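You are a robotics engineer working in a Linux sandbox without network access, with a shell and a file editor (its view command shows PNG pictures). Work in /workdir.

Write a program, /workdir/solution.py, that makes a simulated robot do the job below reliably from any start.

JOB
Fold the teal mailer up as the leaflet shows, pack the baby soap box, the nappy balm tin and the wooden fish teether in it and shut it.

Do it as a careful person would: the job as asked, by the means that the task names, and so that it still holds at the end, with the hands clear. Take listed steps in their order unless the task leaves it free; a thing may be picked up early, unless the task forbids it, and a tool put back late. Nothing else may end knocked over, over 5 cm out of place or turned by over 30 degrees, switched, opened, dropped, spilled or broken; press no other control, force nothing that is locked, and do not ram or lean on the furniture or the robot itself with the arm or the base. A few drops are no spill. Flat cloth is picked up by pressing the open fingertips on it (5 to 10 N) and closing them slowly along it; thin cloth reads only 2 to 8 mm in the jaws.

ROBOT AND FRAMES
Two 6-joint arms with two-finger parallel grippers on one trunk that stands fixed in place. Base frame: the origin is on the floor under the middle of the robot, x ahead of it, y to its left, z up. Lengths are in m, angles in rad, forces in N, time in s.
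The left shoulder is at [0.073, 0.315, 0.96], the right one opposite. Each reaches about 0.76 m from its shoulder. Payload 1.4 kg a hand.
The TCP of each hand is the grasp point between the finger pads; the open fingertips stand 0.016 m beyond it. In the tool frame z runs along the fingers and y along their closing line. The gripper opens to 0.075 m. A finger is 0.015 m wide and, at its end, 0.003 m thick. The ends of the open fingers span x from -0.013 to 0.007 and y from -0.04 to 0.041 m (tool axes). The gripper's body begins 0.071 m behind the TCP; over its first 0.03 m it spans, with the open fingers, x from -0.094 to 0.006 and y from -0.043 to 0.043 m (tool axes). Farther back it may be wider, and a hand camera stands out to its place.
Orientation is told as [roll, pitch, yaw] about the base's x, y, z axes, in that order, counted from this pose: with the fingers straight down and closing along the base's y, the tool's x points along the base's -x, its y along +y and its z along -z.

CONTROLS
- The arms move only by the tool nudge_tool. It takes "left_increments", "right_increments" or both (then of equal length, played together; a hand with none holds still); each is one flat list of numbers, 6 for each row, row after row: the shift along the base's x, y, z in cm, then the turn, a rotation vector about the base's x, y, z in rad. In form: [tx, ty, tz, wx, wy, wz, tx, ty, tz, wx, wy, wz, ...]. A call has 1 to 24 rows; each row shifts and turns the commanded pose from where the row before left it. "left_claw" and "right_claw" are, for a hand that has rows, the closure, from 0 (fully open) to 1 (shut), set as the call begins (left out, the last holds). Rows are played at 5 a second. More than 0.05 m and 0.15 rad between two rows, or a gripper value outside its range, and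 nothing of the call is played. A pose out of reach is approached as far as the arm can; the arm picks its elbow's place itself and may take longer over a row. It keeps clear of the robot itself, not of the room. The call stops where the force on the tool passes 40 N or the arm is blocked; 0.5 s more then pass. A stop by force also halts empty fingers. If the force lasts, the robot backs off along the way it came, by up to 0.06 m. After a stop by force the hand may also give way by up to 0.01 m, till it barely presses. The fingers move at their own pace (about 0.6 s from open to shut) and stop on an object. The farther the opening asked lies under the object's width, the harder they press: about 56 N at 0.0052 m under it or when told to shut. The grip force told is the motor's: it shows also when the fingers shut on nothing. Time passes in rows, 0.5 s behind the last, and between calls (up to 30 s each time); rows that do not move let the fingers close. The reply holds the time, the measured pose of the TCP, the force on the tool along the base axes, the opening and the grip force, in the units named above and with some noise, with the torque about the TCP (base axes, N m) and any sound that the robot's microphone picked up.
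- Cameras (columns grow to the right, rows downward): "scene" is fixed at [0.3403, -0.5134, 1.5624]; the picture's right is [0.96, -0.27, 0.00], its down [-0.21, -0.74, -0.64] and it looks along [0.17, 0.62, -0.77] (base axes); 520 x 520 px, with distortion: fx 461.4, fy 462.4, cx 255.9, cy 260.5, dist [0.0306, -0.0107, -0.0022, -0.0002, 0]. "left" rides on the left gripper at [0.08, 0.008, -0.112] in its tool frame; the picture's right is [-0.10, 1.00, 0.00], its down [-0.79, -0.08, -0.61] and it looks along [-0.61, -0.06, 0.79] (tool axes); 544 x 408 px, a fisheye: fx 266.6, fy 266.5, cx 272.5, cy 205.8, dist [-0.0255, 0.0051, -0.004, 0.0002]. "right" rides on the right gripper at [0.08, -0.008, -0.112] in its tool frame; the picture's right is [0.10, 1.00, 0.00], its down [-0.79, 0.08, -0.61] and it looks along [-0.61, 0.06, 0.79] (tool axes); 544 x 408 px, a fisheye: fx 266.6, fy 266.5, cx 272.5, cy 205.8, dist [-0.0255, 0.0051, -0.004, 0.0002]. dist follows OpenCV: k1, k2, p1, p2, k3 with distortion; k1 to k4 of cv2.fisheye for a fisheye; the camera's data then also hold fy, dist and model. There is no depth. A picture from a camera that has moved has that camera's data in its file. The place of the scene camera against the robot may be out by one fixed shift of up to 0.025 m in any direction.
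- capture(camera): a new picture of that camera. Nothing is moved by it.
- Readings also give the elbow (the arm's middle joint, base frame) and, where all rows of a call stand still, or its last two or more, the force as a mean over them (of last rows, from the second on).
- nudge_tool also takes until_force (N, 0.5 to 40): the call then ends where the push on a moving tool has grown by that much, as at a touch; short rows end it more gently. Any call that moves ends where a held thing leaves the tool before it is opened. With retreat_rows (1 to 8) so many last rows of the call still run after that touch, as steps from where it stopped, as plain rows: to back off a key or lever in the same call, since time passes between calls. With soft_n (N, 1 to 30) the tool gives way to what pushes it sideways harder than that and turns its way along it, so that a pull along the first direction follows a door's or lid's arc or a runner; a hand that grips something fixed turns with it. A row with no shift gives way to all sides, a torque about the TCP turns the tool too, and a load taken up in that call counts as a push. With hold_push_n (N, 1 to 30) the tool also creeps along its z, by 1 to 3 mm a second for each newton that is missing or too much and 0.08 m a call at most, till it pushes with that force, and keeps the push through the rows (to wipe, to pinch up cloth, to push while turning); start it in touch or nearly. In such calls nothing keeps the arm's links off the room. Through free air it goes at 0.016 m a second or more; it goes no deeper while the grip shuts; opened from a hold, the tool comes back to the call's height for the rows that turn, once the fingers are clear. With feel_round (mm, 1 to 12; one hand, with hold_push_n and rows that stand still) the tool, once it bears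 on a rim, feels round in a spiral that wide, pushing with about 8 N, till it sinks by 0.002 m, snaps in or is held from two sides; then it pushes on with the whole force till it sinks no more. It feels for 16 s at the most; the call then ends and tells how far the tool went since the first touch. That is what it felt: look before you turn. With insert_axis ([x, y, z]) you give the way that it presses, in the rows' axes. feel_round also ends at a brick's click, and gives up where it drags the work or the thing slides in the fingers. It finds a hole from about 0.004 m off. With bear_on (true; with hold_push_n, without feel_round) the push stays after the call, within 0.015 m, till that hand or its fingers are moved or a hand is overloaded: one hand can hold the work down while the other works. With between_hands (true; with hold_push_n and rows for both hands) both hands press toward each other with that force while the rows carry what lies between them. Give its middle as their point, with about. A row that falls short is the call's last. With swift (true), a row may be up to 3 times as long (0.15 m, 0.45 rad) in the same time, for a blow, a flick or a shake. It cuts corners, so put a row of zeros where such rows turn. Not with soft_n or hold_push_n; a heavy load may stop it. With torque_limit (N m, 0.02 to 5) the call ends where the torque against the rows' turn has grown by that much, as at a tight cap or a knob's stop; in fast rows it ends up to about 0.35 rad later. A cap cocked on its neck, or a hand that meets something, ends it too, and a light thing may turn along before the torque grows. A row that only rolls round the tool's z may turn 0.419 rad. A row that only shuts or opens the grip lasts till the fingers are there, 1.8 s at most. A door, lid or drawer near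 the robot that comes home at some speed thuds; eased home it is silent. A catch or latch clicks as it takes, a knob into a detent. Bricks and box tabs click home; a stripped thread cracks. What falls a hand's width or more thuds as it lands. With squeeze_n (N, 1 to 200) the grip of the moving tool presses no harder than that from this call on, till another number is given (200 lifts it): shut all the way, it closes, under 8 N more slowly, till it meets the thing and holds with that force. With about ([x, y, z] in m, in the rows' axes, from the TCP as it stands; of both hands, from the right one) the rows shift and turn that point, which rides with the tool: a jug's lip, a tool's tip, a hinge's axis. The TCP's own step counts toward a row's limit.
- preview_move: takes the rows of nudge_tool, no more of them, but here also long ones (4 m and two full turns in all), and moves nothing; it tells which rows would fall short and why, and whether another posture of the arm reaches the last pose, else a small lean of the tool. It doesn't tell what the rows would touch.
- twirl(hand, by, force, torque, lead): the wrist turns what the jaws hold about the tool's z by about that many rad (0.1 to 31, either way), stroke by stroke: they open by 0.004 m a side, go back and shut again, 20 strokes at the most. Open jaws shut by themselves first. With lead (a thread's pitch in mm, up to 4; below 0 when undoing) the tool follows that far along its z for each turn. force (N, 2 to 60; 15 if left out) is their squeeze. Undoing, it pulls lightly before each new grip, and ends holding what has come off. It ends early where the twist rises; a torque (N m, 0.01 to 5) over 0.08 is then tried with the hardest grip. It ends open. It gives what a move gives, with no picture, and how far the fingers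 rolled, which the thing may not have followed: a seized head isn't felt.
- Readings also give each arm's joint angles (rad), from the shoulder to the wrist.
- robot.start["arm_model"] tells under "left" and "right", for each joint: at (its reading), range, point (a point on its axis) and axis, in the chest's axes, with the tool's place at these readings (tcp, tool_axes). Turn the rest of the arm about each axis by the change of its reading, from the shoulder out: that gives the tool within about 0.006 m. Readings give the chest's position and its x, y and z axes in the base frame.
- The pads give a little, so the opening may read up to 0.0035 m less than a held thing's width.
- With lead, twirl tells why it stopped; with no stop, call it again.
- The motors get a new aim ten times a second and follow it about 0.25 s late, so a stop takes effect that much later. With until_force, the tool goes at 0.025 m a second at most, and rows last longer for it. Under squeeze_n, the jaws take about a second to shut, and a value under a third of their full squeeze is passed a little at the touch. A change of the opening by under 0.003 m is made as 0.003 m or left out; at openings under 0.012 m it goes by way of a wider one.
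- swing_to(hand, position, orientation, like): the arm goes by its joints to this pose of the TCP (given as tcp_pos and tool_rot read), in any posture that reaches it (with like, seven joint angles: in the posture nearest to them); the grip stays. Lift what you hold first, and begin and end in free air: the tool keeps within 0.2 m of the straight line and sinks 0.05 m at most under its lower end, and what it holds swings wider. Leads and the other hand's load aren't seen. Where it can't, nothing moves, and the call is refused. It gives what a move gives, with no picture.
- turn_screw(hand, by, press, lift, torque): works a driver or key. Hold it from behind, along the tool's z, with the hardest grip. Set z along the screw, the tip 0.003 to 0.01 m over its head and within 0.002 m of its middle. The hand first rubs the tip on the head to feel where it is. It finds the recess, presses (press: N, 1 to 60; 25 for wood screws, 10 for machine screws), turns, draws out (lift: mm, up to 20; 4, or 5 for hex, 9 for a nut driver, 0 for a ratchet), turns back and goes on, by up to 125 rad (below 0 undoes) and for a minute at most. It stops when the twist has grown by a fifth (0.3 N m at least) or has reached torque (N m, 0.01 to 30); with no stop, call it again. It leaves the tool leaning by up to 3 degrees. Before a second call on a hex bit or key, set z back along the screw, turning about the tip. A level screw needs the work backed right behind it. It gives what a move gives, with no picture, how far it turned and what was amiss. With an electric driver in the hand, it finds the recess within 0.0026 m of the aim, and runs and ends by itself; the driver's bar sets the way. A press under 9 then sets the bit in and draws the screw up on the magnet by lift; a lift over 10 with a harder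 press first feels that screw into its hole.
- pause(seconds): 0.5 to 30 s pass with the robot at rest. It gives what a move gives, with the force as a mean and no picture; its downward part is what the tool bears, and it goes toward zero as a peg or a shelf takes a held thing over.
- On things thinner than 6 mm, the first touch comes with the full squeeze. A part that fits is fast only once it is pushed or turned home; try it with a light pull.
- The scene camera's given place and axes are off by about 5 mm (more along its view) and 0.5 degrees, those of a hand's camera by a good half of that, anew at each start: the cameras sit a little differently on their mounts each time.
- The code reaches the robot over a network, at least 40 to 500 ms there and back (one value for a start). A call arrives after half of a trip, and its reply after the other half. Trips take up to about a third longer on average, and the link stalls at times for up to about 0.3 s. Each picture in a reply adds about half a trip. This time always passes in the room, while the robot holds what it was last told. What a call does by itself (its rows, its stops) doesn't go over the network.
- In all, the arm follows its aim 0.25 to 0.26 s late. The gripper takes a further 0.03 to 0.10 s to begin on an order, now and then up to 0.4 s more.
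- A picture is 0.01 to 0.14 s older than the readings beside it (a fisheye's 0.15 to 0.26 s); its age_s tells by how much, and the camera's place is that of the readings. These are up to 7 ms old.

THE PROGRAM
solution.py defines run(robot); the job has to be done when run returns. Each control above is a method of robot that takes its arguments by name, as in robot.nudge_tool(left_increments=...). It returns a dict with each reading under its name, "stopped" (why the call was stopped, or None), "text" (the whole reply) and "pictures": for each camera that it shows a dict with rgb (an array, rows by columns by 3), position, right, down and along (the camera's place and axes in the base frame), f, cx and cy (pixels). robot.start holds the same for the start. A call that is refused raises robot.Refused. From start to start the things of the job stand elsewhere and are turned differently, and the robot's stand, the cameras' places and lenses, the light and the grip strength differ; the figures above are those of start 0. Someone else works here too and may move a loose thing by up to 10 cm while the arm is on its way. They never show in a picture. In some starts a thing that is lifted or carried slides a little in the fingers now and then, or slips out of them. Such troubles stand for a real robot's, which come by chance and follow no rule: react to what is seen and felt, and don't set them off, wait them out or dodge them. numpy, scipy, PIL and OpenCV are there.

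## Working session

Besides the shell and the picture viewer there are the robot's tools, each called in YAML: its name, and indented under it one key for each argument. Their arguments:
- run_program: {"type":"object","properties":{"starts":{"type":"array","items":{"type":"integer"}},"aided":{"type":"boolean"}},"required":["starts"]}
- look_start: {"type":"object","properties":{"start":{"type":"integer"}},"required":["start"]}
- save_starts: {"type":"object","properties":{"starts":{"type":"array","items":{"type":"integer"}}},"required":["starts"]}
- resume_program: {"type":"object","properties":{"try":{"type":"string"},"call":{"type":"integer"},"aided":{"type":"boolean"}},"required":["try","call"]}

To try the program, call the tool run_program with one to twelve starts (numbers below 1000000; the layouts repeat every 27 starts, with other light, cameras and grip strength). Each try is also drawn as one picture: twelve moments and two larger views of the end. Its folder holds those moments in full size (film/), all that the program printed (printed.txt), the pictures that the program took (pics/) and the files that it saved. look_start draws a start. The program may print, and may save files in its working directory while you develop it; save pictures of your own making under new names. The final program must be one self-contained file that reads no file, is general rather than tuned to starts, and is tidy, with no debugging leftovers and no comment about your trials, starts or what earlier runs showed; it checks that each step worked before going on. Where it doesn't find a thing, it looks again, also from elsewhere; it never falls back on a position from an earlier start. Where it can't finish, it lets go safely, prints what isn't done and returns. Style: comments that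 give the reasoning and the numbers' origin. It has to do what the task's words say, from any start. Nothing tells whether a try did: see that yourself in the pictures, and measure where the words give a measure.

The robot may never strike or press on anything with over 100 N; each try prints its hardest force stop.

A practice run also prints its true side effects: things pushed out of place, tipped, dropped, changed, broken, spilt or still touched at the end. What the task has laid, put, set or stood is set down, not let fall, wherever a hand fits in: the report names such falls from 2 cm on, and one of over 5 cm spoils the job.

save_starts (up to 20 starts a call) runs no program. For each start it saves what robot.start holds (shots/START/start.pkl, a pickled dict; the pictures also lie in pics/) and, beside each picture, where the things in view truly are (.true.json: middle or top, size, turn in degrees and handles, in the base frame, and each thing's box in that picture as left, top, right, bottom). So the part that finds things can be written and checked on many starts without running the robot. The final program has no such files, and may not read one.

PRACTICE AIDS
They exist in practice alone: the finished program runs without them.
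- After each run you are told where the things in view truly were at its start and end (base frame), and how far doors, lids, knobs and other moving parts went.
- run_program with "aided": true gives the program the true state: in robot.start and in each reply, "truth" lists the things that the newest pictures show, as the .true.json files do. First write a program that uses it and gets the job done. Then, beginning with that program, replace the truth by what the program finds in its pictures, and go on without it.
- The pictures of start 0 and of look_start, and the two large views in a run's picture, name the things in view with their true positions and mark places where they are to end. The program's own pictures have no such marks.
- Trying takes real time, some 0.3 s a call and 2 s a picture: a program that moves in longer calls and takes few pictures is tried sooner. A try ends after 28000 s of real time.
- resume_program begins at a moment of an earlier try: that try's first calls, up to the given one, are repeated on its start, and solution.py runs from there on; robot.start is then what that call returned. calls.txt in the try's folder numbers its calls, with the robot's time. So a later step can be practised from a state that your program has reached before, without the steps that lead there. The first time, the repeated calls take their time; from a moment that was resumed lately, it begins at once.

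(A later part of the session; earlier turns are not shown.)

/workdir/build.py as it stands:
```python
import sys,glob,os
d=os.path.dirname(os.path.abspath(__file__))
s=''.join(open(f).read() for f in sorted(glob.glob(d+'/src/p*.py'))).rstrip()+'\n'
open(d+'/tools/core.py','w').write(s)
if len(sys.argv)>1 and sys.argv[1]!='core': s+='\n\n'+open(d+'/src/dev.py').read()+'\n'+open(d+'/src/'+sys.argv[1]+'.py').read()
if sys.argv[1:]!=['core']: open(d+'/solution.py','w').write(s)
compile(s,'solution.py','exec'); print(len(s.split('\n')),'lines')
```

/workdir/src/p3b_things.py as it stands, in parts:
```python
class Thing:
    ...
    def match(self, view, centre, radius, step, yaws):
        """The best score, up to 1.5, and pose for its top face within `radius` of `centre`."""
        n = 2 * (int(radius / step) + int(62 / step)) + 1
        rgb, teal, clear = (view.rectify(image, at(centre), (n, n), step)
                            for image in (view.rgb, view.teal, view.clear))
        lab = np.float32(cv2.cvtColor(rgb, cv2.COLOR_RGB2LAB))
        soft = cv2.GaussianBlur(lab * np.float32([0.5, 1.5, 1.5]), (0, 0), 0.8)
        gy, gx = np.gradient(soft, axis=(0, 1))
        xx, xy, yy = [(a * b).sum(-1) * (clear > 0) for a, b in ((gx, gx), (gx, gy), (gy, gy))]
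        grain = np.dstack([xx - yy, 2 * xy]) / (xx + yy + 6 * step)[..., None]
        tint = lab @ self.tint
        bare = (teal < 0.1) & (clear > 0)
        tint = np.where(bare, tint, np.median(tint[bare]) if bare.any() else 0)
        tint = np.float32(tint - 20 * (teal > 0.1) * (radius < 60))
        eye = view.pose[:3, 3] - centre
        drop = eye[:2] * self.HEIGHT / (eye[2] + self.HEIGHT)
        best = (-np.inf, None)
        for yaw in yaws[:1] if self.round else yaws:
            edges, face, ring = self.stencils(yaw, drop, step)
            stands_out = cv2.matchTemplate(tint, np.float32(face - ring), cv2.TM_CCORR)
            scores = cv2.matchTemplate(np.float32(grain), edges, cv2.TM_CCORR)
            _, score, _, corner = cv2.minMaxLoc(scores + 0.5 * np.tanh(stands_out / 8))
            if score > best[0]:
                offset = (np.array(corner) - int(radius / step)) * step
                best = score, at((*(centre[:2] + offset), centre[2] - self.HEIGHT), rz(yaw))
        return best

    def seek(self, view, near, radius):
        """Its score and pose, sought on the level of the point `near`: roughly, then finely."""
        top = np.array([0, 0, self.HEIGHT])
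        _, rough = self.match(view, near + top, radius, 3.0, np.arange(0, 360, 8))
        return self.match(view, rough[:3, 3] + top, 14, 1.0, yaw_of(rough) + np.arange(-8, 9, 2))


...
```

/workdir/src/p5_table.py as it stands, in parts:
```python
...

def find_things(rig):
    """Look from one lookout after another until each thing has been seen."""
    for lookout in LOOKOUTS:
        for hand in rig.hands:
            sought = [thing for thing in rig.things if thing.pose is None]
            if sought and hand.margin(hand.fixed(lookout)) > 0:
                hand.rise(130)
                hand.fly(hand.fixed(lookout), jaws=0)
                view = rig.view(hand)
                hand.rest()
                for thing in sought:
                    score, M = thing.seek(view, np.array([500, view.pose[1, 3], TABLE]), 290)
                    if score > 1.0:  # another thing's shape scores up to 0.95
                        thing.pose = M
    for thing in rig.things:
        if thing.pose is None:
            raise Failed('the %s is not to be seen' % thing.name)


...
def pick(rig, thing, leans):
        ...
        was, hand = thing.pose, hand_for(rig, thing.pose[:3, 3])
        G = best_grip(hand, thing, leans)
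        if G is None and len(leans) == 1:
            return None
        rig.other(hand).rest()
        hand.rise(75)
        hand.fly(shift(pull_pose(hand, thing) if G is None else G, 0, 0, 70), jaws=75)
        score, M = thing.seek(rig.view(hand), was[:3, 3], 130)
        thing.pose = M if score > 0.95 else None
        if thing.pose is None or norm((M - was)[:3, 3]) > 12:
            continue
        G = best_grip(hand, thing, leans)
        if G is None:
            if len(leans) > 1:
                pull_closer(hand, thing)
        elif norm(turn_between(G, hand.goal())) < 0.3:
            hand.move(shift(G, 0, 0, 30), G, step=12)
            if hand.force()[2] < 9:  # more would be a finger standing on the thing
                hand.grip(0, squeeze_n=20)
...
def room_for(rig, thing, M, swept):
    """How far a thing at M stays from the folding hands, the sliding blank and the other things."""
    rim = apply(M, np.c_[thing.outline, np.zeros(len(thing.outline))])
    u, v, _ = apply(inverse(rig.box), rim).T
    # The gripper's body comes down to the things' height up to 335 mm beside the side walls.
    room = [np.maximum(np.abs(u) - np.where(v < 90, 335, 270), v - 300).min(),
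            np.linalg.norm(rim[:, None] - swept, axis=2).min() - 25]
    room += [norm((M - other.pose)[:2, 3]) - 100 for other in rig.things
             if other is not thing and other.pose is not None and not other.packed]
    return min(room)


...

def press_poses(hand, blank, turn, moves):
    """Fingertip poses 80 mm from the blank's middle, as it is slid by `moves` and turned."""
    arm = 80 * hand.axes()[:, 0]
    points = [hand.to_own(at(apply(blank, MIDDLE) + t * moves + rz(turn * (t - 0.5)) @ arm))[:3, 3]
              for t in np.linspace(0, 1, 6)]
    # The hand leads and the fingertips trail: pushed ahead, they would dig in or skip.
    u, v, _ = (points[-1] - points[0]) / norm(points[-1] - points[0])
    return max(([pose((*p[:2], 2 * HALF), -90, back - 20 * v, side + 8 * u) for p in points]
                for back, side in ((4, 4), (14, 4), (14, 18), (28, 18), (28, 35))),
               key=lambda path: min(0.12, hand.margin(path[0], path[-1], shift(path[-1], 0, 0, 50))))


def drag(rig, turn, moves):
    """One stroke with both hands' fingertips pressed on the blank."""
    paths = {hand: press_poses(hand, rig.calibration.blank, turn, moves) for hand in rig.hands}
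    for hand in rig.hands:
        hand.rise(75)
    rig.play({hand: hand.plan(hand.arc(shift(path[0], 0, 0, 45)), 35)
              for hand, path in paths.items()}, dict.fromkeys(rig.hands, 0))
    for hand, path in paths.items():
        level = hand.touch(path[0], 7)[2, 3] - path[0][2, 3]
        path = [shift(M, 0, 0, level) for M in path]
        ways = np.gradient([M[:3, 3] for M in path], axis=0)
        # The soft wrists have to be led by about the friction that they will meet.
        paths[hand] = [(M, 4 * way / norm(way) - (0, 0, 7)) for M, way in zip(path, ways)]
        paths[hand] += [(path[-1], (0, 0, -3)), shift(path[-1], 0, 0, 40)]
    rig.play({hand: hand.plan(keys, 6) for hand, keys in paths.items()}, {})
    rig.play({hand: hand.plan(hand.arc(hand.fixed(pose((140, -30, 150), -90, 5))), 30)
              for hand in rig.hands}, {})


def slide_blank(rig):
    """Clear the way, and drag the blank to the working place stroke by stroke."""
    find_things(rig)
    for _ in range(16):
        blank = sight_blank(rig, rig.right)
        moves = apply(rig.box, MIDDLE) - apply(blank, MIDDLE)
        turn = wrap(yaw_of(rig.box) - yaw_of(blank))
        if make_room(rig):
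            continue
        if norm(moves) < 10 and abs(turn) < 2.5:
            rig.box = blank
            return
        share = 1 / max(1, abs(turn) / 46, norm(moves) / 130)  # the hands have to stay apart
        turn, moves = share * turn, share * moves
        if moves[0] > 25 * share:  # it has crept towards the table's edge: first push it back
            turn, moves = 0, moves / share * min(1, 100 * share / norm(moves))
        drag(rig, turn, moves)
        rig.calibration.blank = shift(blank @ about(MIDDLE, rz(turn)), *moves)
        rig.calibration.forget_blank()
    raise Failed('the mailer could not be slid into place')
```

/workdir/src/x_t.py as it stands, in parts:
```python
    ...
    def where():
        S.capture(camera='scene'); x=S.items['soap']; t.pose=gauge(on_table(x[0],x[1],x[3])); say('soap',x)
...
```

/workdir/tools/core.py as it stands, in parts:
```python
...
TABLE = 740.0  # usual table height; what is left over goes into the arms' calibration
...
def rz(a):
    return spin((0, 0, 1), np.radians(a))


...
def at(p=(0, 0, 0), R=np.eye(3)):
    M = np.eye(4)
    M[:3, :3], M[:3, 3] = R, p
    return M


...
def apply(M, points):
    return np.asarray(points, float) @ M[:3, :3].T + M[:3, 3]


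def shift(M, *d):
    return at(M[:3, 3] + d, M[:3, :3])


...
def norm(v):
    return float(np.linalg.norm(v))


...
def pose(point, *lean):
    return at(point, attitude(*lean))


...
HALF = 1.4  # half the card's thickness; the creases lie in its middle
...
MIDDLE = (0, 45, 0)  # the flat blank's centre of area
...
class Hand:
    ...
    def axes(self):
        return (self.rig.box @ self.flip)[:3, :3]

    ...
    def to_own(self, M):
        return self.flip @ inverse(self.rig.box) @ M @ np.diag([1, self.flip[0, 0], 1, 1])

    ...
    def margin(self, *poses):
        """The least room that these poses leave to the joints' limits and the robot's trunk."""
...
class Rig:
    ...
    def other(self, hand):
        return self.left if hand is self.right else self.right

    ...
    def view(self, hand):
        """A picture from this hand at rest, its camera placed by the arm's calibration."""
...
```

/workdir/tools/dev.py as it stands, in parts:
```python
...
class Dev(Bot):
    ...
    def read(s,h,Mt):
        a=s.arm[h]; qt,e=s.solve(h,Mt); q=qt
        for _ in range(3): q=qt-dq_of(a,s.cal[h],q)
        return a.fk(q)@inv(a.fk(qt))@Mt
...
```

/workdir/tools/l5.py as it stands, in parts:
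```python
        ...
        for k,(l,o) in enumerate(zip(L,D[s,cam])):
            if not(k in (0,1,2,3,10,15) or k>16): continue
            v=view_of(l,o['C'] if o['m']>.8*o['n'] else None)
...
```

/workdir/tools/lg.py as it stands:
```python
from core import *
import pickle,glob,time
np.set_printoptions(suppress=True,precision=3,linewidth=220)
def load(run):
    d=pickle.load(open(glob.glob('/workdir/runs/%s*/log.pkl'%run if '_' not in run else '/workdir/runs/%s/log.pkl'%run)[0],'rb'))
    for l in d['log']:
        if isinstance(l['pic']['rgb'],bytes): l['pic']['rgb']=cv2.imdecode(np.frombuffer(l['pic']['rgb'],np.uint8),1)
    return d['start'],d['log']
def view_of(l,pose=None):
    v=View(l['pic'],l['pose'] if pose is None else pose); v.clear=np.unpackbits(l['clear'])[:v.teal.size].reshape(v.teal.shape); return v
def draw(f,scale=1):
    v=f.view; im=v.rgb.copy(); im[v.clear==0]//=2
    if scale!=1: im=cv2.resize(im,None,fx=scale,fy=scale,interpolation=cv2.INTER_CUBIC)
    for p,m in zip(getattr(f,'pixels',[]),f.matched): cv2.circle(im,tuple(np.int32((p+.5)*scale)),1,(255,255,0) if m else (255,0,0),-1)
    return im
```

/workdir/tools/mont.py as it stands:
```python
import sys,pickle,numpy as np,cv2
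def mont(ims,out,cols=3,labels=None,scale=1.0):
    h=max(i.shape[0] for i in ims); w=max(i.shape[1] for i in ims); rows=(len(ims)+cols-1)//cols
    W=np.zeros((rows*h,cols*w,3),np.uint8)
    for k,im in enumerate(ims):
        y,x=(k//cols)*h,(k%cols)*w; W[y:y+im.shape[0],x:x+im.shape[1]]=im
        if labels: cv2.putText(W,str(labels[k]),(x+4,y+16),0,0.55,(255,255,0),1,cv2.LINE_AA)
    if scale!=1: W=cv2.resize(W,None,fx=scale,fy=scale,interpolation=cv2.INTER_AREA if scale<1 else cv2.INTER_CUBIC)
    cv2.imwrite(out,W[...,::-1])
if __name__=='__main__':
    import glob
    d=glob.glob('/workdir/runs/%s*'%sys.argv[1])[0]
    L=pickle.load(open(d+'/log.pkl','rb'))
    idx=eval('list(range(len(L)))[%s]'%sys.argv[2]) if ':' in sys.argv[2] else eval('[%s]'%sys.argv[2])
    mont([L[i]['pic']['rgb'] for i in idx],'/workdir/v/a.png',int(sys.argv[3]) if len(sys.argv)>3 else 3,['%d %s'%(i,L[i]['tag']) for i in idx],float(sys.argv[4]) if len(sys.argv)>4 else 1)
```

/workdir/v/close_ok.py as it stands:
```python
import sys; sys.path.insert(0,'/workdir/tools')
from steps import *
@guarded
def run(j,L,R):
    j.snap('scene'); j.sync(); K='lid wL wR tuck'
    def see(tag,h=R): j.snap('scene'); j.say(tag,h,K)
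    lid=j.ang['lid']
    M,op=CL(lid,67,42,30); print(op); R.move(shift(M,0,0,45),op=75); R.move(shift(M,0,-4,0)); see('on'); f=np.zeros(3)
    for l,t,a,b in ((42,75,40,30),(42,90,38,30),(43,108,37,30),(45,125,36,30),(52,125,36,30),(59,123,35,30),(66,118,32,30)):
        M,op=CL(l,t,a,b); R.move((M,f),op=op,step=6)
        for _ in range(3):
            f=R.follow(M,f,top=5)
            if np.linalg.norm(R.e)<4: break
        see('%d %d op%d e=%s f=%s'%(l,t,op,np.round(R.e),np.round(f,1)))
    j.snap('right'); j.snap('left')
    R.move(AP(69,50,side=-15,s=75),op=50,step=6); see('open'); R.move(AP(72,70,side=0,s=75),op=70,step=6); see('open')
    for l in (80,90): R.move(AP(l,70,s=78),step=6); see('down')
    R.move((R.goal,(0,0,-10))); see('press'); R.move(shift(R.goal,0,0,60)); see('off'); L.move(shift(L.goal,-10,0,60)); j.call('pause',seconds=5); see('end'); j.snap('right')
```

run_program:
  starts: [1,26,24]
  aided: true

```text
start 1: the program ran to its end; ended at 149 s after 102 calls; force stops 0; side effects: none; picture: runs/089_start1/film.png
truly, at the start (base frame, m): teal mailer middle [0.41, -0.003, 0.741], turned -109.0 degrees; baby soap box middle [0.739, 0.185, 0.749], turned -154.0 degrees; teal mailer inside top [0.414, -0.004, 0.743], turned -109.0 degrees; nappy balm tin middle [0.506, 0.282, 0.749], turned 142.0 degrees; wooden fish teether middle [0.5, -0.291, 0.749], turned -83.0 degrees; teal mailer left front ear middle [0.374, 0.141, 0.741], turned to -0.0 degrees (shut 90.0, open 0.0); teal mailer left wall top middle [0.464, 0.153, 0.741], turned to 0.0 degrees (shut 90.0, open 0.0); teal mailer left inner wall middle [0.475, 0.183, 0.741], turned to 0.0 degrees (shut 90.0, open 0.0); teal mailer left outer wall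 middle [0.454, 0.123, 0.741], turned to -0.0 degrees (shut 90.0, open 0.0); teal mailer right front ear middle [0.292, -0.092, 0.741], turned to -0.0 degrees (shut 90.0, open 0.0); teal mailer front wall middle [0.332, 0.025, 0.741], turned to -0.0 degrees (shut 90.0, open 0.0); teal mailer right outer wall middle [0.366, -0.128, 0.741], turned to -0.0 degrees (shut 90.0, open 0.0); teal mailer right wall top middle [0.356, -0.158, 0.741], turned to 0.0 degrees (shut 90.0, open 0.0); teal mailer right inner wall middle [0.345, -0.188, 0.741], turned to 0.0 degrees (shut 90.0, open 0.0); teal mailer left back ear middle [0.528, 0.087, 0.741], turned to 0.0 degrees (shut 90.0, open 0.0); teal mailer right back ear middle [0.446, -0.146, 0.741], turned to 0.0 degrees (shut 90.0, open 0.0)
truly, at the end (base frame, m): teal mailer middle [0.41, -0.003, 0.741], turned -109.0 degrees; baby soap box middle [0.739, 0.185, 0.749], turned -154.0 degrees; teal mailer inside top [0.414, -0.004, 0.743], turned -109.0 degrees; nappy balm tin middle [0.506, 0.282, 0.749], turned 142.0 degrees; wooden fish teether middle [0.5, -0.291, 0.749], turned -83.0 degrees; teal mailer right inner wall middle [0.345, -0.188, 0.741], turned to 0.0 degrees (shut 90.0, open 0.0); teal mailer left inner wall middle [0.475, 0.183, 0.741], turned to 0.0 degrees (shut 90.0, open 0.0); teal mailer right wall top middle [0.356, -0.158, 0.741], turned to 0.0 degrees (shut 90.0, open 0.0); teal mailer left front ear middle [0.374, 0.141, 0.741], turned to -0.0 degrees (shut 90.0, open 0.0); teal mailer left wall top middle [0.464, 0.153, 0.741], turned to 0.0 degrees (shut 90.0, open 0.0); teal mailer right back ear middle [0.446, -0.146, 0.741], turned to 0.0 degrees (shut 90.0, open 0.0); teal mailer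 right outer wall middle [0.366, -0.128, 0.741], turned to -0.0 degrees (shut 90.0, open 0.0); teal mailer left outer wall middle [0.454, 0.123, 0.741], turned to -0.0 degrees (shut 90.0, open 0.0); teal mailer right lid wing middle [0.528, -0.164, 0.741], turned to 0.0 degrees (shut 90.0, open 0.0); teal mailer right front ear middle [0.292, -0.092, 0.741], turned to -0.0 degrees (shut 90.0, open 0.0); teal mailer left back ear middle [0.528, 0.087, 0.741], turned to 0.0 degrees (shut 90.0, open 0.0)
truly, parts that move: teal mailer left front ear turns from 90 (shut) to 0 (open) degrees: -0 at the start, -0 to -0 on the way, -0 at the end; teal mailer left wall top turns from 90 (shut) to 0 (open) degrees: 0 at the start, 0 to 0 on the way, 0 at the end; teal mailer left inner wall turns from 90 (shut) to 0 (open) degrees: 0 at the start, 0 to 0 on the way, 0 at the end; teal mailer left outer wall turns from 90 (shut) to 0 (open) degrees: -0 at the start, -0 to -0 on the way, -0 at the end; teal mailer right front ear turns from 90 (shut) to 0 (open) degrees: -0 at the start, -0 to -0 on the way, -0 at the end; teal mailer front wall turns from 90 (shut) to 0 (open) degrees: -0 at the start, -0 to -0 on the way, -0 at the end; teal mailer right outer wall turns from 90 (shut) to 0 (open) degrees: -0 at the start, -0 to -0 on the way, -0 at the end; teal mailer right wall top turns from 90 (shut) to 0 (open) degrees: 0 at the start, 0 to 0 on the way, 0 at the end
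FAILED in slide_blank 99 Failed('the baby soap box is not to be seen')

start 26: the program ran to its end; ended at 487 s after 338 calls; force stops 0; side effects: none; picture: runs/089_start26/film.png
truly, at the start (base frame, m): teal mailer middle [0.521, -0.086, 0.741], turned 139.0 degrees; baby soap box middle [0.484, 0.229, 0.749], turned -114.0 degrees; teal mailer inside top [0.519, -0.089, 0.743], turned 139.0 degrees; nappy balm tin middle [0.578, 0.209, 0.749], turned -11.0 degrees; wooden fish teether middle [0.479, -0.567, 0.749], turned -28.0 degrees; teal mailer tuck flap middle [0.362, -0.269, 0.741], turned to -0.0 degrees (shut 90.0, open 0.0); teal mailer lid middle [0.413, -0.21, 0.741], turned to -0.0 degrees (shut 90.0, open 0.0); teal mailer left lid wing middle [0.498, -0.285, 0.741], turned to 0.0 degrees (shut 90.0, open 0.0); teal mailer right lid wing middle [0.327, -0.136, 0.741], turned to 0.0 degrees (shut 90.0, open 0.0); teal mailer back wall middle [0.466, -0.149, 0.741], turned to -0.0 degrees (shut 90.0, open 0.0); teal mailer left back ear middle [0.561, -0.229, 0.741], turned to 0.0 degrees (shut 90.0, open 0.0); teal mailer right back ear middle [0.374, -0.066, 0.741], turned to 0.0 degrees (shut 90.0, open 0.0); teal mailer left outer wall middle [0.621, -0.173, 0.741], turned to -0.0 degrees (shut 90.0, open 0.0); teal mailer right outer wall middle [0.421, 0.001, 0.741], turned to -0.0 degrees (shut 90.0, open 0.0); teal mailer left wall top middle [0.645, -0.194, 0.741], turned to 0.0 degrees (shut 90.0, open 0.0); teal mailer right wall top middle [0.397, 0.022, 0.741], turned to 0.0 degrees (shut 90.0, open 0.0)
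truly, at the end (base frame, m): teal mailer middle [0.405, 0.004, 0.742], turned -92.0 degrees; baby soap box middle [0.582, 0.328, 0.749], turned -180.0 degrees; teal mailer inside top [0.409, 0.004, 0.743], turned -92.0 degrees; nappy balm tin middle [0.457, 0.37, 0.749], turned -5.0 degrees; wooden fish teether middle [0.479, -0.567, 0.749], turned -28.0 degrees; teal mailer left outer wall middle [0.41, 0.137, 0.742], turned to 0.1 degrees (shut 90.0, open 0.0); teal mailer left wall top middle [0.411, 0.169, 0.742], turned to -0.0 degrees (shut 90.0, open 0.0); teal mailer right outer wall middle [0.4, -0.128, 0.742], turned to 0.0 degrees (shut 90.0, open 0.0); teal mailer right wall top middle [0.398, -0.16, 0.742], turned to -0.0 degrees (shut 90.0, open 0.0); teal mailer left front ear middle [0.328, 0.131, 0.742], turned to 0.0 degrees (shut 90.0, open 0.0); teal mailer left inner wall middle [0.412, 0.201, 0.742], turned to -0.0 degrees (shut 90.0, open 0.0); teal mailer right inner wall middle [0.397, -0.192, 0.742], turned to -0.0 degrees (shut 90.0, open 0.0); teal mailer right front ear middle [0.318, -0.116, 0.742], turned to 0.0 degrees (shut 90.0, open 0.0); teal mailer left back ear middle [0.491, 0.125, 0.742], turned to 0.4 degrees (shut 90.0, open 0.0); teal mailer right back ear middle [0.482, -0.122, 0.742], turned to 0.6 degrees (shut 90.0, open 0.0); teal mailer front wall middle [0.322, 0.007, 0.742], turned to 0.2 degrees (shut 90.0, open 0.0)
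truly, parts that move: teal mailer tuck flap turns from 90 (shut) to 0 (open) degrees: -0 at the start, -0 to -0 on the way, 0 at the end; teal mailer lid turns from 90 (shut) to 0 (open) degrees: -0 at the start, -0 to -0 on the way, 0 at the end; teal mailer left lid wing turns from 90 (shut) to 0 (open) degrees: 0 at the start, 0 to 0.5 on the way, 0.4 at the end; teal mailer right lid wing turns from 90 (shut) to 0 (open) degrees: 0 at the start, 0 to 0.4 on the way, 0.3 at the end; teal mailer back wall turns from 90 (shut) to 0 (open) degrees: -0 at the start, -0.1 to -0 on the way, 0 at the end; teal mailer left back ear turns from 90 (shut) to 0 (open) degrees: 0 at the start, 0 to 0.4 on the way, 0.4 at the end; teal mailer right back ear turns from 90 (shut) to 0 (open) degrees: 0 at the start, 0 to 0.7 on the way, 0.6 at the end; teal mailer left outer wall turns from 90 (shut) to 0 (open) degrees: -0 at the start, -0 to 0.1 on the way, 0.1 at the end
park: a move was stopped (stopped in row 5 (left hand): the held thing left the tool; the commanded pose is now the measured one); trying again
ok 338

start 24: the program ran to its end; ended at 209 s after 146 calls; force stops 0; side effects: none; picture: runs/089_start24/film.png
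truly, at the start (base frame, m): teal mailer middle [0.383, 0.232, 0.741], turned -87.0 degrees; baby soap box middle [0.449, 0.535, 0.749], turned 95.0 degrees; teal mailer inside top [0.387, 0.233, 0.743], turned -87.0 degrees; nappy balm tin middle [0.561, 0.445, 0.749], turned 124.0 degrees; wooden fish teether middle [0.454, -0.118, 0.749], turned -102.0 degrees; teal mailer right front ear middle [0.308, 0.105, 0.741], turned to -0.0 degrees (shut 90.0, open 0.0); teal mailer right inner wall middle [0.393, 0.036, 0.741], turned to 0.0 degrees (shut 90.0, open 0.0); teal mailer right wall top middle [0.392, 0.068, 0.741], turned to 0.0 degrees (shut 90.0, open 0.0); teal mailer right outer wall middle [0.39, 0.1, 0.741], turned to 0.0 degrees (shut 90.0, open 0.0); teal mailer left front ear middle [0.296, 0.352, 0.741], turned to -0.0 degrees (shut 90.0, open 0.0); teal mailer front wall middle [0.301, 0.228, 0.741], turned to -0.0 degrees (shut 90.0, open 0.0); teal mailer left outer wall middle [0.377, 0.365, 0.741], turned to -0.0 degrees (shut 90.0, open 0.0); teal mailer right back ear middle [0.471, 0.113, 0.741], turned to 0.0 degrees (shut 90.0, open 0.0); teal mailer left wall top middle [0.375, 0.397, 0.741], turned to 0.0 degrees (shut 90.0, open 0.0); teal mailer left inner wall middle [0.374, 0.429, 0.741], turned to 0.0 degrees (shut 90.0, open 0.0); teal mailer left back ear middle [0.459, 0.36, 0.741], turned to 0.0 degrees (shut 90.0, open 0.0)
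truly, at the end (base frame, m): teal mailer middle [0.376, 0.006, 0.742], turned -88.0 degrees; baby soap box middle [0.449, 0.535, 0.749], turned 95.0 degrees; teal mailer inside top [0.38, 0.006, 0.743], turned -88.0 degrees; nappy balm tin middle [0.561, 0.445, 0.749], turned 124.0 degrees; wooden fish teether middle [0.565, -0.307, 0.749], turned -178.0 degrees; teal mailer left outer wall middle [0.372, 0.139, 0.742], turned to 0.1 degrees (shut 90.0, open 0.0); teal mailer right outer wall middle [0.38, -0.126, 0.742], turned to 0.0 degrees (shut 90.0, open 0.0); teal mailer left wall top middle [0.371, 0.171, 0.742], turned to -0.0 degrees (shut 90.0, open 0.0); teal mailer right wall top middle [0.381, -0.159, 0.742], turned to 0.0 degrees (shut 90.0, open 0.0); teal mailer right inner wall middle [0.382, -0.19, 0.742], turned to 0.0 degrees (shut 90.0, open 0.0); teal mailer left inner wall middle [0.37, 0.203, 0.742], turned to -0.0 degrees (shut 90.0, open 0.0); teal mailer right front ear middle [0.298, -0.12, 0.742], turned to 0.0 degrees (shut 90.0, open 0.0); teal mailer left back ear middle [0.454, 0.132, 0.742], turned to 0.2 degrees (shut 90.0, open 0.0); teal mailer left front ear middle [0.291, 0.127, 0.742], turned to 0.0 degrees (shut 90.0, open 0.0); teal mailer right back ear middle [0.461, -0.115, 0.742], turned to 0.3 degrees (shut 90.0, open 0.0); teal mailer front wall middle [0.293, 0.004, 0.742], turned to 0.0 degrees (shut 90.0, open 0.0)
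truly, parts that move: teal mailer right front ear turns from 90 (shut) to 0 (open) degrees: -0 at the start, -0 to -0 on the way, 0 at the end; teal mailer right inner wall turns from 90 (shut) to 0 (open) degrees: 0 at the start, 0 to 0 on the way, 0 at the end; teal mailer right wall top turns from 90 (shut) to 0 (open) degrees: 0 at the start, 0 to 0 on the way, 0 at the end; teal mailer right outer wall turns from 90 (shut) to 0 (open) degrees: 0 at the start, 0 to 0 on the way, 0 at the end; teal mailer left front ear turns from 90 (shut) to 0 (open) degrees: -0 at the start, -0 to -0 on the way, 0 at the end; teal mailer front wall turns from 90 (shut) to 0 (open) degrees: -0 at the start, -0 to -0 on the way, 0 at the end; teal mailer left outer wall turns from 90 (shut) to 0 (open) degrees: -0 at the start, -0 to 0.1 on the way, 0.1 at the end; teal mailer right back ear turns from 90 (shut) to 0 (open) degrees: 0 at the start, 0 to 0.3 on the way, 0.3 at the end
ok 146
```

```bash
cd /workdir; for d in runs/089*; do echo $d; sed -n '/slide_blank at/,$p' $d/log.txt | grep -v "seek.* 290 0\.\|^  \|290 -0" | cut -c1-130; done
```

```text
runs/089_start1
==== slide_blank at call 59, t=96, real 55
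#67 seek fish 290 1.14 [ 496. -287.] err (0 2 0.8)
#71 seek balm 290 1.29 [498. 286.] err (-0 -0 -150.2)
Traceback (most recent call last):
<run_path>.Failed: the baby soap box is not to be seen

runs/089_start24
==== slide_blank at call 56, t=88, real 52
#60 seek soap 290 1.37 [448. 537.] err (2 3 1.2)
#60 seek balm 290 1.18 [561. 446.] err (2 1 -131.8)
#64 seek fish 290 1.26 [ 455. -119.] err (1 1 0.2)
#67 sight right True surprise 6 err (0 -0 0.2) mid [429. 235.] yaw -87.2
#70 seek fish 130 1.22 [ 457. -121.] err (3 4 2.2)
#77 seek fish 130 1.23 [ 539. -131.] err (-1 3 -0.8)
#80 seek fish 130 1.22 [ 537. -134.] err (3 2 -0.8)
#82 picked wooden fish teether 43.3
#86 released
#91 sight right True surprise 5 err (0 -0 0.1) mid [429. 235.] yaw -87.2
#97 touch left [314.8  49.2   4.4] F [-0.  3.  9.]
#104 touch right [-155.    51.5    4. ] F [-1.  2.  7.]
#109 sight right True surprise 2 err (1 1 0.1) mid [431. 122.] yaw -87.3
#116 touch left [201.6  51.9   4.6] F [ 0. -2.  7.]
#123 touch right [-42.   54.4   4. ] F [-1.  1.  5.]
#128 sight right True surprise 2 err (2 1 0.0) mid [424.  19.] yaw -87.4
#135 touch left [98.8 43.7  4.7] F [0. 1. 7.]
#142 touch right [61.6 47.6  4.3] F [-1.  4.  6.]
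#146 sight right True surprise 2 err (2 1 -0.0) mid [423.   5.] yaw -88.6
runs/089_start26
==== slide_blank at call 56, t=96, real 52
#60 seek soap 290 1.39 [475. 228.] err (-2 0 0.1)
#60 seek balm 290 1.32 [569. 208.] err (1 2 3.1)
#64 seek fish 290 1.31 [ 469. -570.] err (1 0 0.1)
#67 sight right True surprise 5 err (-0 -0 -0.0) mid [ 481. -122.] yaw 138.9
#71 seek soap 130 1.40 [475. 230.] err (-4 -0 -179.9)
#73 picked baby soap box 47.7
#77 released
#81 seek balm 130 1.27 [567. 209.] err (-1 3 3.1)
#83 picked nappy balm tin 48.2
#86 released
#95 seek balm 130 1.06 [538. 268.] err (0 3 0.1)
#98 seek balm 130 1.14 [538. 267.] err (0 2 0.1)
#103 seek balm 130 0.87 [634. 232.] err (4 2 -1.9)
#116 seek balm 290 1.32 [633. 234.] err (3 3 -1.9)
#119 seek balm 130 0.90 [631. 233.] err (1 2 -1.9)
#132 seek balm 290 1.33 [633. 233.] err (3 2 -1.9)
#135 seek balm 130 1.11 [629. 233.] err (-1 2 -1.9)
#137 picked nappy balm tin 48.4
#141 released
#147 sight right True surprise 6 err (0 -0 -0.0) mid [ 481. -122.] yaw 138.9
#155 touch left [-49.6 120.7   6.8] F [ 2. -2.  6.]
#161 touch right [195.9  56.4   3.8] F [1. 1. 6.]
#166 sight right True surprise 1 err (0 -1 0.1) mid [459. -86.] yaw 158.3
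#173 touch left [-11.7  96.4   4.7] F [ 2. -3.  7.]
#179 touch right [159.8  36.5   4.9] F [ 2. -5.  4.]
#184 sight right True surprise 5 err (-0 -1 -0.0) mid [440. -57.] yaw 175.0
#191 touch left [16.9 76.8  4.8] F [ 1. -1.  6.]
#198 touch right [131.6  14.8   4. ] F [-2.  3.  7.]
#203 sight right True surprise 4 err (0 -2 0.2) mid [428. -35.] yaw -167.4
#209 touch left [38.2 69.3  6.5] F [ 1. -2.  6.]
#216 touch right [107.6   4.1   5. ] F [-1.  4.  5.]
#221 sight right True surprise 2 err (0 -2 0.3) mid [425. -17.] yaw -146.9
#227 touch left [56.7 62.6  5.8] F [ 1. -1.  6.]
#233 touch right [90.9 -2.5  4.8] F [-1.  2.  6.]
#238 sight right True surprise 3 err (-1 -1 0.4) mid [431.  -5.] yaw -125.2
#244 touch left [72.  60.   5.5] F [ 0. -1.  9.]
#250 touch right [82.5 10.7  4.9] F [-2.  5.  6.]
#254 sight right True surprise 4 err (-1 -1 0.1) mid [428.  -2.] yaw -109.2
#260 touch left [76.8 47.2  5.3] F [-0. -0.  8.]
#267 touch right [83.1 21.5  4.5] F [-2.  4.  5.]
#271 sight right True surprise 6 err (-1 -1 0.4) mid [439.   0.] yaw -100.9
#277 touch left [78.7 54.7  7.1] F [-2.  1.  7.]
#284 touch right [81.4 37.3  4.8] F [ 1. -4.  6.]
#288 sight right True surprise 5 err (-0 0 0.3) mid [438.   1.] yaw -95.5
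#293 touch left [81.3 47.8  6. ] F [-1.  0.  9.]
#300 touch right [81.1 40.9  4.3] F [ 2. -4.  6.]
#304 sight right True surprise 5 err (-1 0 0.2) mid [439.   0.] yaw -93.8
#309 touch left [80.4 47.8  6.2] F [-1.  1. 12.]
#316 touch right [80.7 42.9  5. ] F [-0.  2.  5.]
#320 sight right True surprise 2 err (-0 1 0.2) mid [439.   0.] yaw -92.9
#326 touch left [80.9 46.   5.7] F [ 1. -0.  8.]
#334 touch right [81.7 41.2  4.6] F [ 2. -4.  4.]
#338 sight right True surprise 1 err (-2 -1 0.3) mid [439.   2.] yaw -92.0
```

```bash
cd /workdir; grep "seek soap" runs/089_start1/log.txt; cd tools; cat > sh.py <<'E'
from lg import *
from mont import mont
import sys
st,log=load(sys.argv[1]); ns=eval('[%s]'%sys.argv[2]) if ':' not in sys.argv[2] else [l['n'] for l in log if int(sys.argv[2].split(':')[0])<=l['n']<=int(sys.argv[2].split(':')[1])]
L=[l for l in log if l['n'] in ns]
mont([l['pic']['rgb'] for l in L],'../v/a.png',int(sys.argv[3]) if len(sys.argv)>3 else 3,['%d %s %s'%(l['n'],l['cam'],l['tag']) for l in L],float(sys.argv[4]) if len(sys.argv)>4 else 1)
E
python3 sh.py 089_start1 63,71,79,87,95 3 .8
```

```text
#63 seek soap 290 0.65 [315. 456.] err (255 -423 63.8)
#67 seek soap 290 0.63 [ 489. -282.] err (426 316 71.8)
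#71 seek soap 290 0.99 [733. 190.] err (-2 1 179.8)
#75 seek soap 290 0.59 [ 489. -283.] err (426 317 73.8)
#79 seek soap 290 0.65 [312. 450.] err (261 -419 63.8)
#83 seek soap 290 0.60 [ 495. -282.] err (420 318 -114.2)
#87 seek soap 290 0.71 [476. 240.] err (207 -158 133.8)
#91 seek soap 290 0.60 [ 491. -282.] err (424 317 -110.2)
#95 seek soap 290 0.61 [715. 208.] err (6 -24 13.8)
#99 seek soap 290 0.58 [ 491. -282.] err (424 316 73.8)Traceback (most recent call last):
  File "/workdir/tools/sh.py", line 6, in <module>
    mont([l['pic']['rgb'] for l in L],'../v/a.png',int(sys.argv[3]) if len(sys.argv)>3 else 3,['%d %s %s'%(l['n'],l['cam'],l['tag']) for l in L],float(sys.argv[4]) if len(sys.argv)>4 else 1)
    ~~~~^^^^^^^^^^^^^^^^^^^^^^^^^^^^^^^^^^^^^^^^^^^^^^^^^^^^^^^^^^^^^^^^^^^^^^^^^^^^^^^^^^^^^^^^^^^^^^^^^^^^^^^^^^^^^^^^^^^^^^^^^^^^^^^^^^^^^^^^^^^^^^^^^^^^^^^^^^^^^^^^^^^^^^^^^^^^^^^^^^^^^^
  File "/workdir/tools/mont.py", line 3, in mont
    h=max(i.shape[0] for i in ims); w=max(i.shape[1] for i in ims); rows=(len(ims)+cols-1)//cols
ValueError: max() iterable argument is empty
```

View /workdir/v/a.png

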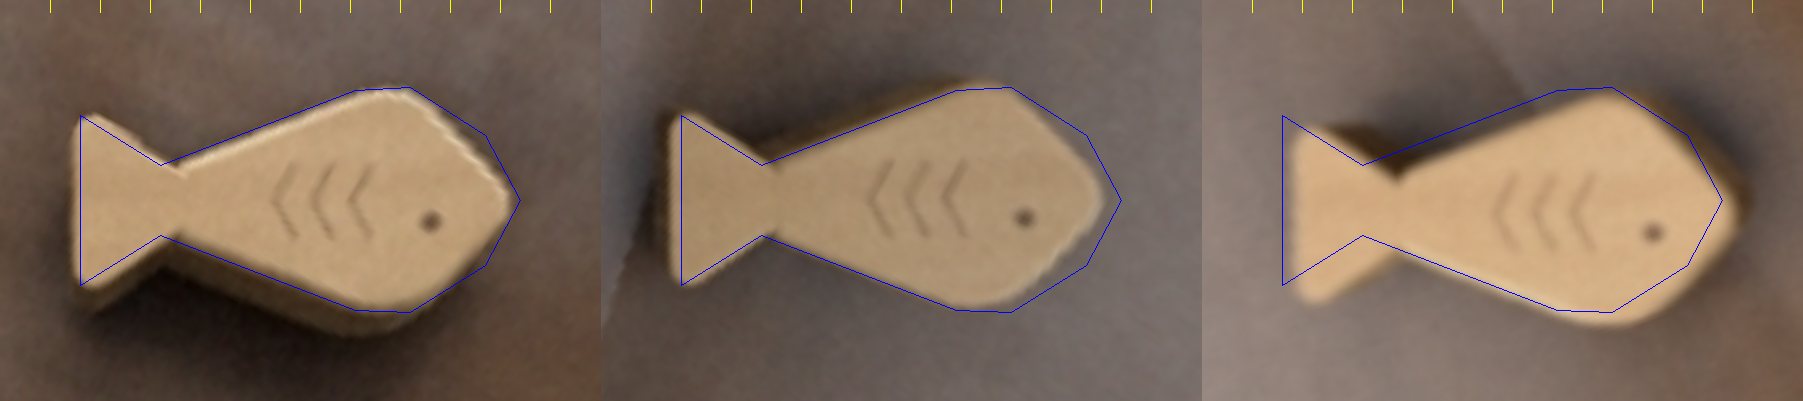

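```bash
cd /workdir && python3 - <<'E'
s=open('src/p3b_things.py').read()
s=s.replace("""        grain = np.dstack([xx - yy, 2 * xy]) / (xx + yy + 6 * step)[..., None]
""","""        grain = np.dstack([xx - yy, 2 * xy]) / (xx + yy + 6 * step)[..., None]
        grain = np.float32(np.dstack([grain, teal > 0.1]))  # a teal face counts against it
""").replace("""        tint = np.where(bare, tint, np.median(tint[bare]) if bare.any() else 0)
        tint = np.float32(tint - 20 * (teal > 0.1) * (radius < 60))
""","""        tint = np.float32(np.where(bare, tint, np.median(tint[bare]) if bare.any() else 0))
""").replace("cv2.matchTemplate(np.float32(grain), edges, cv2.TM_CCORR)","cv2.matchTemplate(grain, np.float32(np.dstack([edges, -face])), cv2.TM_CCORR)")
open('src/p3b_things.py','w').write(s)
s=open('src/p5_table.py').read()
s=s.replace("""                for thing in sought:
                    score, M = thing.seek(view, np.array([500, view.pose[1, 3], TABLE]), 290)
                    if score > 1.0:  # another thing's shape scores up to 0.95
                        thing.pose = M
""","""                near = np.array([500, view.pose[1, 3], TABLE])
                hits = [(*thing.seek(view, near, 290), thing) for thing in sought]
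                for score, M, thing in sorted(hits, key=lambda hit: -hit[0]):
                    if score > 0.88 and apart(rig, thing, M) > 45:
                        thing.pose = M
""")
s=s.replace("""def find_things(rig):""","""def apart(rig, thing, M):
    \"\"\"How far M is from the nearest other thing; soap and fish pass for each other in a picture.\"\"\"
    return min([norm((M - other.pose)[:2, 3]) for other in rig.things
                if other is not thing and other.pose is not None] + [np.inf])


def find_things(rig):""")
s=s.replace("""        thing.pose = M if score > 0.95 else None
        if thing.pose is None or norm((M - was)[:3, 3]) > 12:
""","""        stayed = norm((M - was)[:3, 3]) < 12
        thing.pose = M if score > (0.7 if stayed else 0.88) and apart(rig, thing, M) > 45 else None
        if thing.pose is None or not stayed:
""")
s=s.replace("""    room = [np.maximum(np.abs(u) - np.where(v < 90, 335, 270), v - 300).min(),
            np.linalg.norm(rim[:, None] - swept, axis=2).min() - 25]
    room += [norm((M - other.pose)[:2, 3]) - 100 for other in rig.things
             if other is not thing and other.pose is not None and not other.packed]
    return min(room)
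""","""    return min(np.maximum(np.abs(u) - np.where(v < 90, 335, 270), v - 300).min(),
               np.linalg.norm(rim[:, None] - swept, axis=2).min() - 25, apart(rig, thing, M) - 95)
""")
i=s.index("def press_poses"); j=s.index("def drag(")
s=s[:i]+'''def press_poses(hand, blank, turn, moves):
    """Fingertip poses 80 mm from the blank's middle, as it is slid by `moves` and turned."""
    shares, arm = np.linspace(-0.5, 0.5, 6), 80 * hand.axes()[:, 0]
    points = [hand.to_own(at(apply(blank, MIDDLE) + (t + 0.5) * moves + rz(turn * t) @ arm))[:3, 3]
              for t in shares]
    azimuths = -90 + hand.flip[0, 0] * turn * shares  # the pads would brake the turn otherwise
    # The hand leads and the fingertips trail: pushed ahead, they would dig in or skip.
    u, v, _ = (points[-1] - points[0]) / norm(points[-1] - points[0])
    return max(([pose((*p[:2], 2 * HALF), azimuth, back - 20 * v, side + 8 * u)
                 for p, azimuth in zip(points, azimuths)]
                for back, side in ((4, 4), (14, 4), (14, 18), (28, 18), (28, 35))),
               key=lambda path: min(0.12, hand.margin(path[0], path[-1], shift(path[-1], 0, 0, 50))))


'''+s[j:]
s=s.replace("""        share = 1 / max(1, abs(turn) / 46, norm(moves) / 130)  # the hands have to stay apart
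        turn, moves = share * turn, share * moves
        if moves[0] > 25 * share:  # it has crept towards the table's edge: first push it back
            turn, moves = 0, moves / share * min(1, 100 * share / norm(moves))
        drag(rig, turn, moves)
""","""        if moves[0] > 25:  # it has crept towards the table's edge: first push it back
            turn = 0
        share = 1 / max(1, abs(turn) / 40, norm(moves) / 120)  # the hands have to stay apart
        turn, moves = share * turn, share * moves
        drag(rig, 1.3 * turn, 1.1 * moves)  # the fingertips slip by about that much
""").replace("if norm(moves) < 10 and abs(turn) < 2.5:","if norm(moves) < 12 and abs(turn) < 3:")
open('src/p5_table.py','w').write(s)
E
sed -i 's/say(.#%d seek.%SPY.n/say("#%d seek"%SPY.n/' src/dev.py; python3 build.py core; cd tools; sed -i "s/if not(k in (0,1,2,3,10,15) or k>16): continue/if not(k in (0,1,3,15) or k>17): continue/" l5.py; python3 l5.py | cut -c1-330
```

```text
1153 lines
baby soap box t 0.88
  good 0.62/9/-2/427 0.65/2/2/249 0.73/17/-90/442 1.09/4/-1/193 1.16/4/1/539 1.17/7/1/392 1.23/2/0/258 1.30/1/0/191 1.31/3/0/329 1.31/3/1/511 1.31/3/0/198 1.33/2/0/483 1.33/3/0/493 1.35/2/0/316 1.35/3/0/305 1.38/5/-1/399
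  bad 0.92(19r15) 0.92(3r15) 0.87(13r15) 0.76(0r15) 0.71(19r1) 0.67(19r0) 0.62(0r18) 0.61(0r1) 0.61(19r18) 0.60(3r0)
  missed [(3, 'l', 19, 439)]
wooden fish teether t 0.92
  good 0.63/1/0/555 0.86/1/0/181 1.04/3/0/270 1.09/4/0/421 1.21/1/0/193 1.23/3/-1/187 1.27/2/-1/462 1.27/3/-2/192 1.28/2/-1/394 1.28/3/0/428 1.31/3/0/409 1.31/4/0/396 1.33/1/0/256 1.34/1/0/403
  bad 0.88(19l1) 0.86(0l0) 0.86(13l20) 0.84(0l1) 0.84(13l15) 0.83(13l18) 0.82(19l18) 0.82(19l15) 0.82(13l19) 0.80(13l1)
  missed []
nappy balm tin t 0.05
  good 0.35/2/0/348 0.42/2/0/131 0.73/2/0/298 0.95/3/0/237 1.22/11/0/190 1.22/4/0/598 1.23/1/0/194 1.23/3/0/493 1.23/5/0/509 1.27/4/0/311 1.28/3/0/550 1.29/4/0/259 1.31/2/0/190 1.31/4/0/386 1.32/2/0/194 1.32/4/0/266 1.33/3/0/373 1.34/1/0/257 1.35/4/0/441 1.36/4/0/212
  bad 0.43(0l0) 0.40(19r1) 0.40(0r15) 0.38(19r15) 0.37(19l15) 0.36(19r0) 0.35(0r0) 0.35(19l3) 0.34(3r18) 0.34(13l15)
  missed []
```

```bash
cd /workdir; ls; wc -l src/*.py tools/*.py v/close_ok.py; cat build.py
```

```text
build.py
pics
runs
shots
solution.py
src
start0
tools
v
    94 src/dev.py
   115 src/p0_head.py
   101 src/p1_mailer.py
   101 src/p2_arm.py
   188 src/p3_view.py
    76 src/p3b_things.py
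    56 src/p3c_calibration.py
   226 src/p4_hand.py
   253 src/p5_table.py
    36 src/p9_run.py
     1 src/x_all.py
    23 src/x_cal.py
    14 src/x_t.py
   119 tools/base.py
    45 tools/box.py
    10 tools/c1.py
     4 tools/c10.py
    19 tools/c11.py
    25 tools/c2.py
    31 tools/c3.py
    36 tools/c4.py
    10 tools/c5.py
    18 tools/c6.py
    13 tools/c7.py
    18 tools/c8.py
    34 tools/c9.py
    28 tools/cam.py
  1152 tools/core.py
   120 tools/dev.py
    47 tools/flat.py
    70 tools/geo.py
    19 tools/l1.py
    14 tools/l2.py
    10 tools/l3.py
    11 tools/l4.py
    17 tools/l5.py
    11 tools/l6.py
    15 tools/lg.py
   161 tools/mo.py
    31 tools/mock.py
    15 tools/mont.py
    25 tools/o1.py
     6 tools/sh.py
   157 tools/steps.py
    17 tools/t1.py
    18 v/close_ok.py
  3610 total
import sys,glob,os
d=os.path.dirname(os.path.abspath(__file__))
s=''.join(open(f).read() for f in sorted(glob.glob(d+'/src/p*.py'))).rstrip()+'\n'
open(d+'/tools/core.py','w').write(s)
if len(sys.argv)>1 and sys.argv[1]!='core': s+='\n\n'+open(d+'/src/dev.py').read()+'\n'+open(d+'/src/'+sys.argv[1]+'.py').read()
if sys.argv[1:]!=['core']: open(d+'/solution.py','w').write(s)
compile(s,'solution.py','exec'); print(len(s.split('\n')),'lines')
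```

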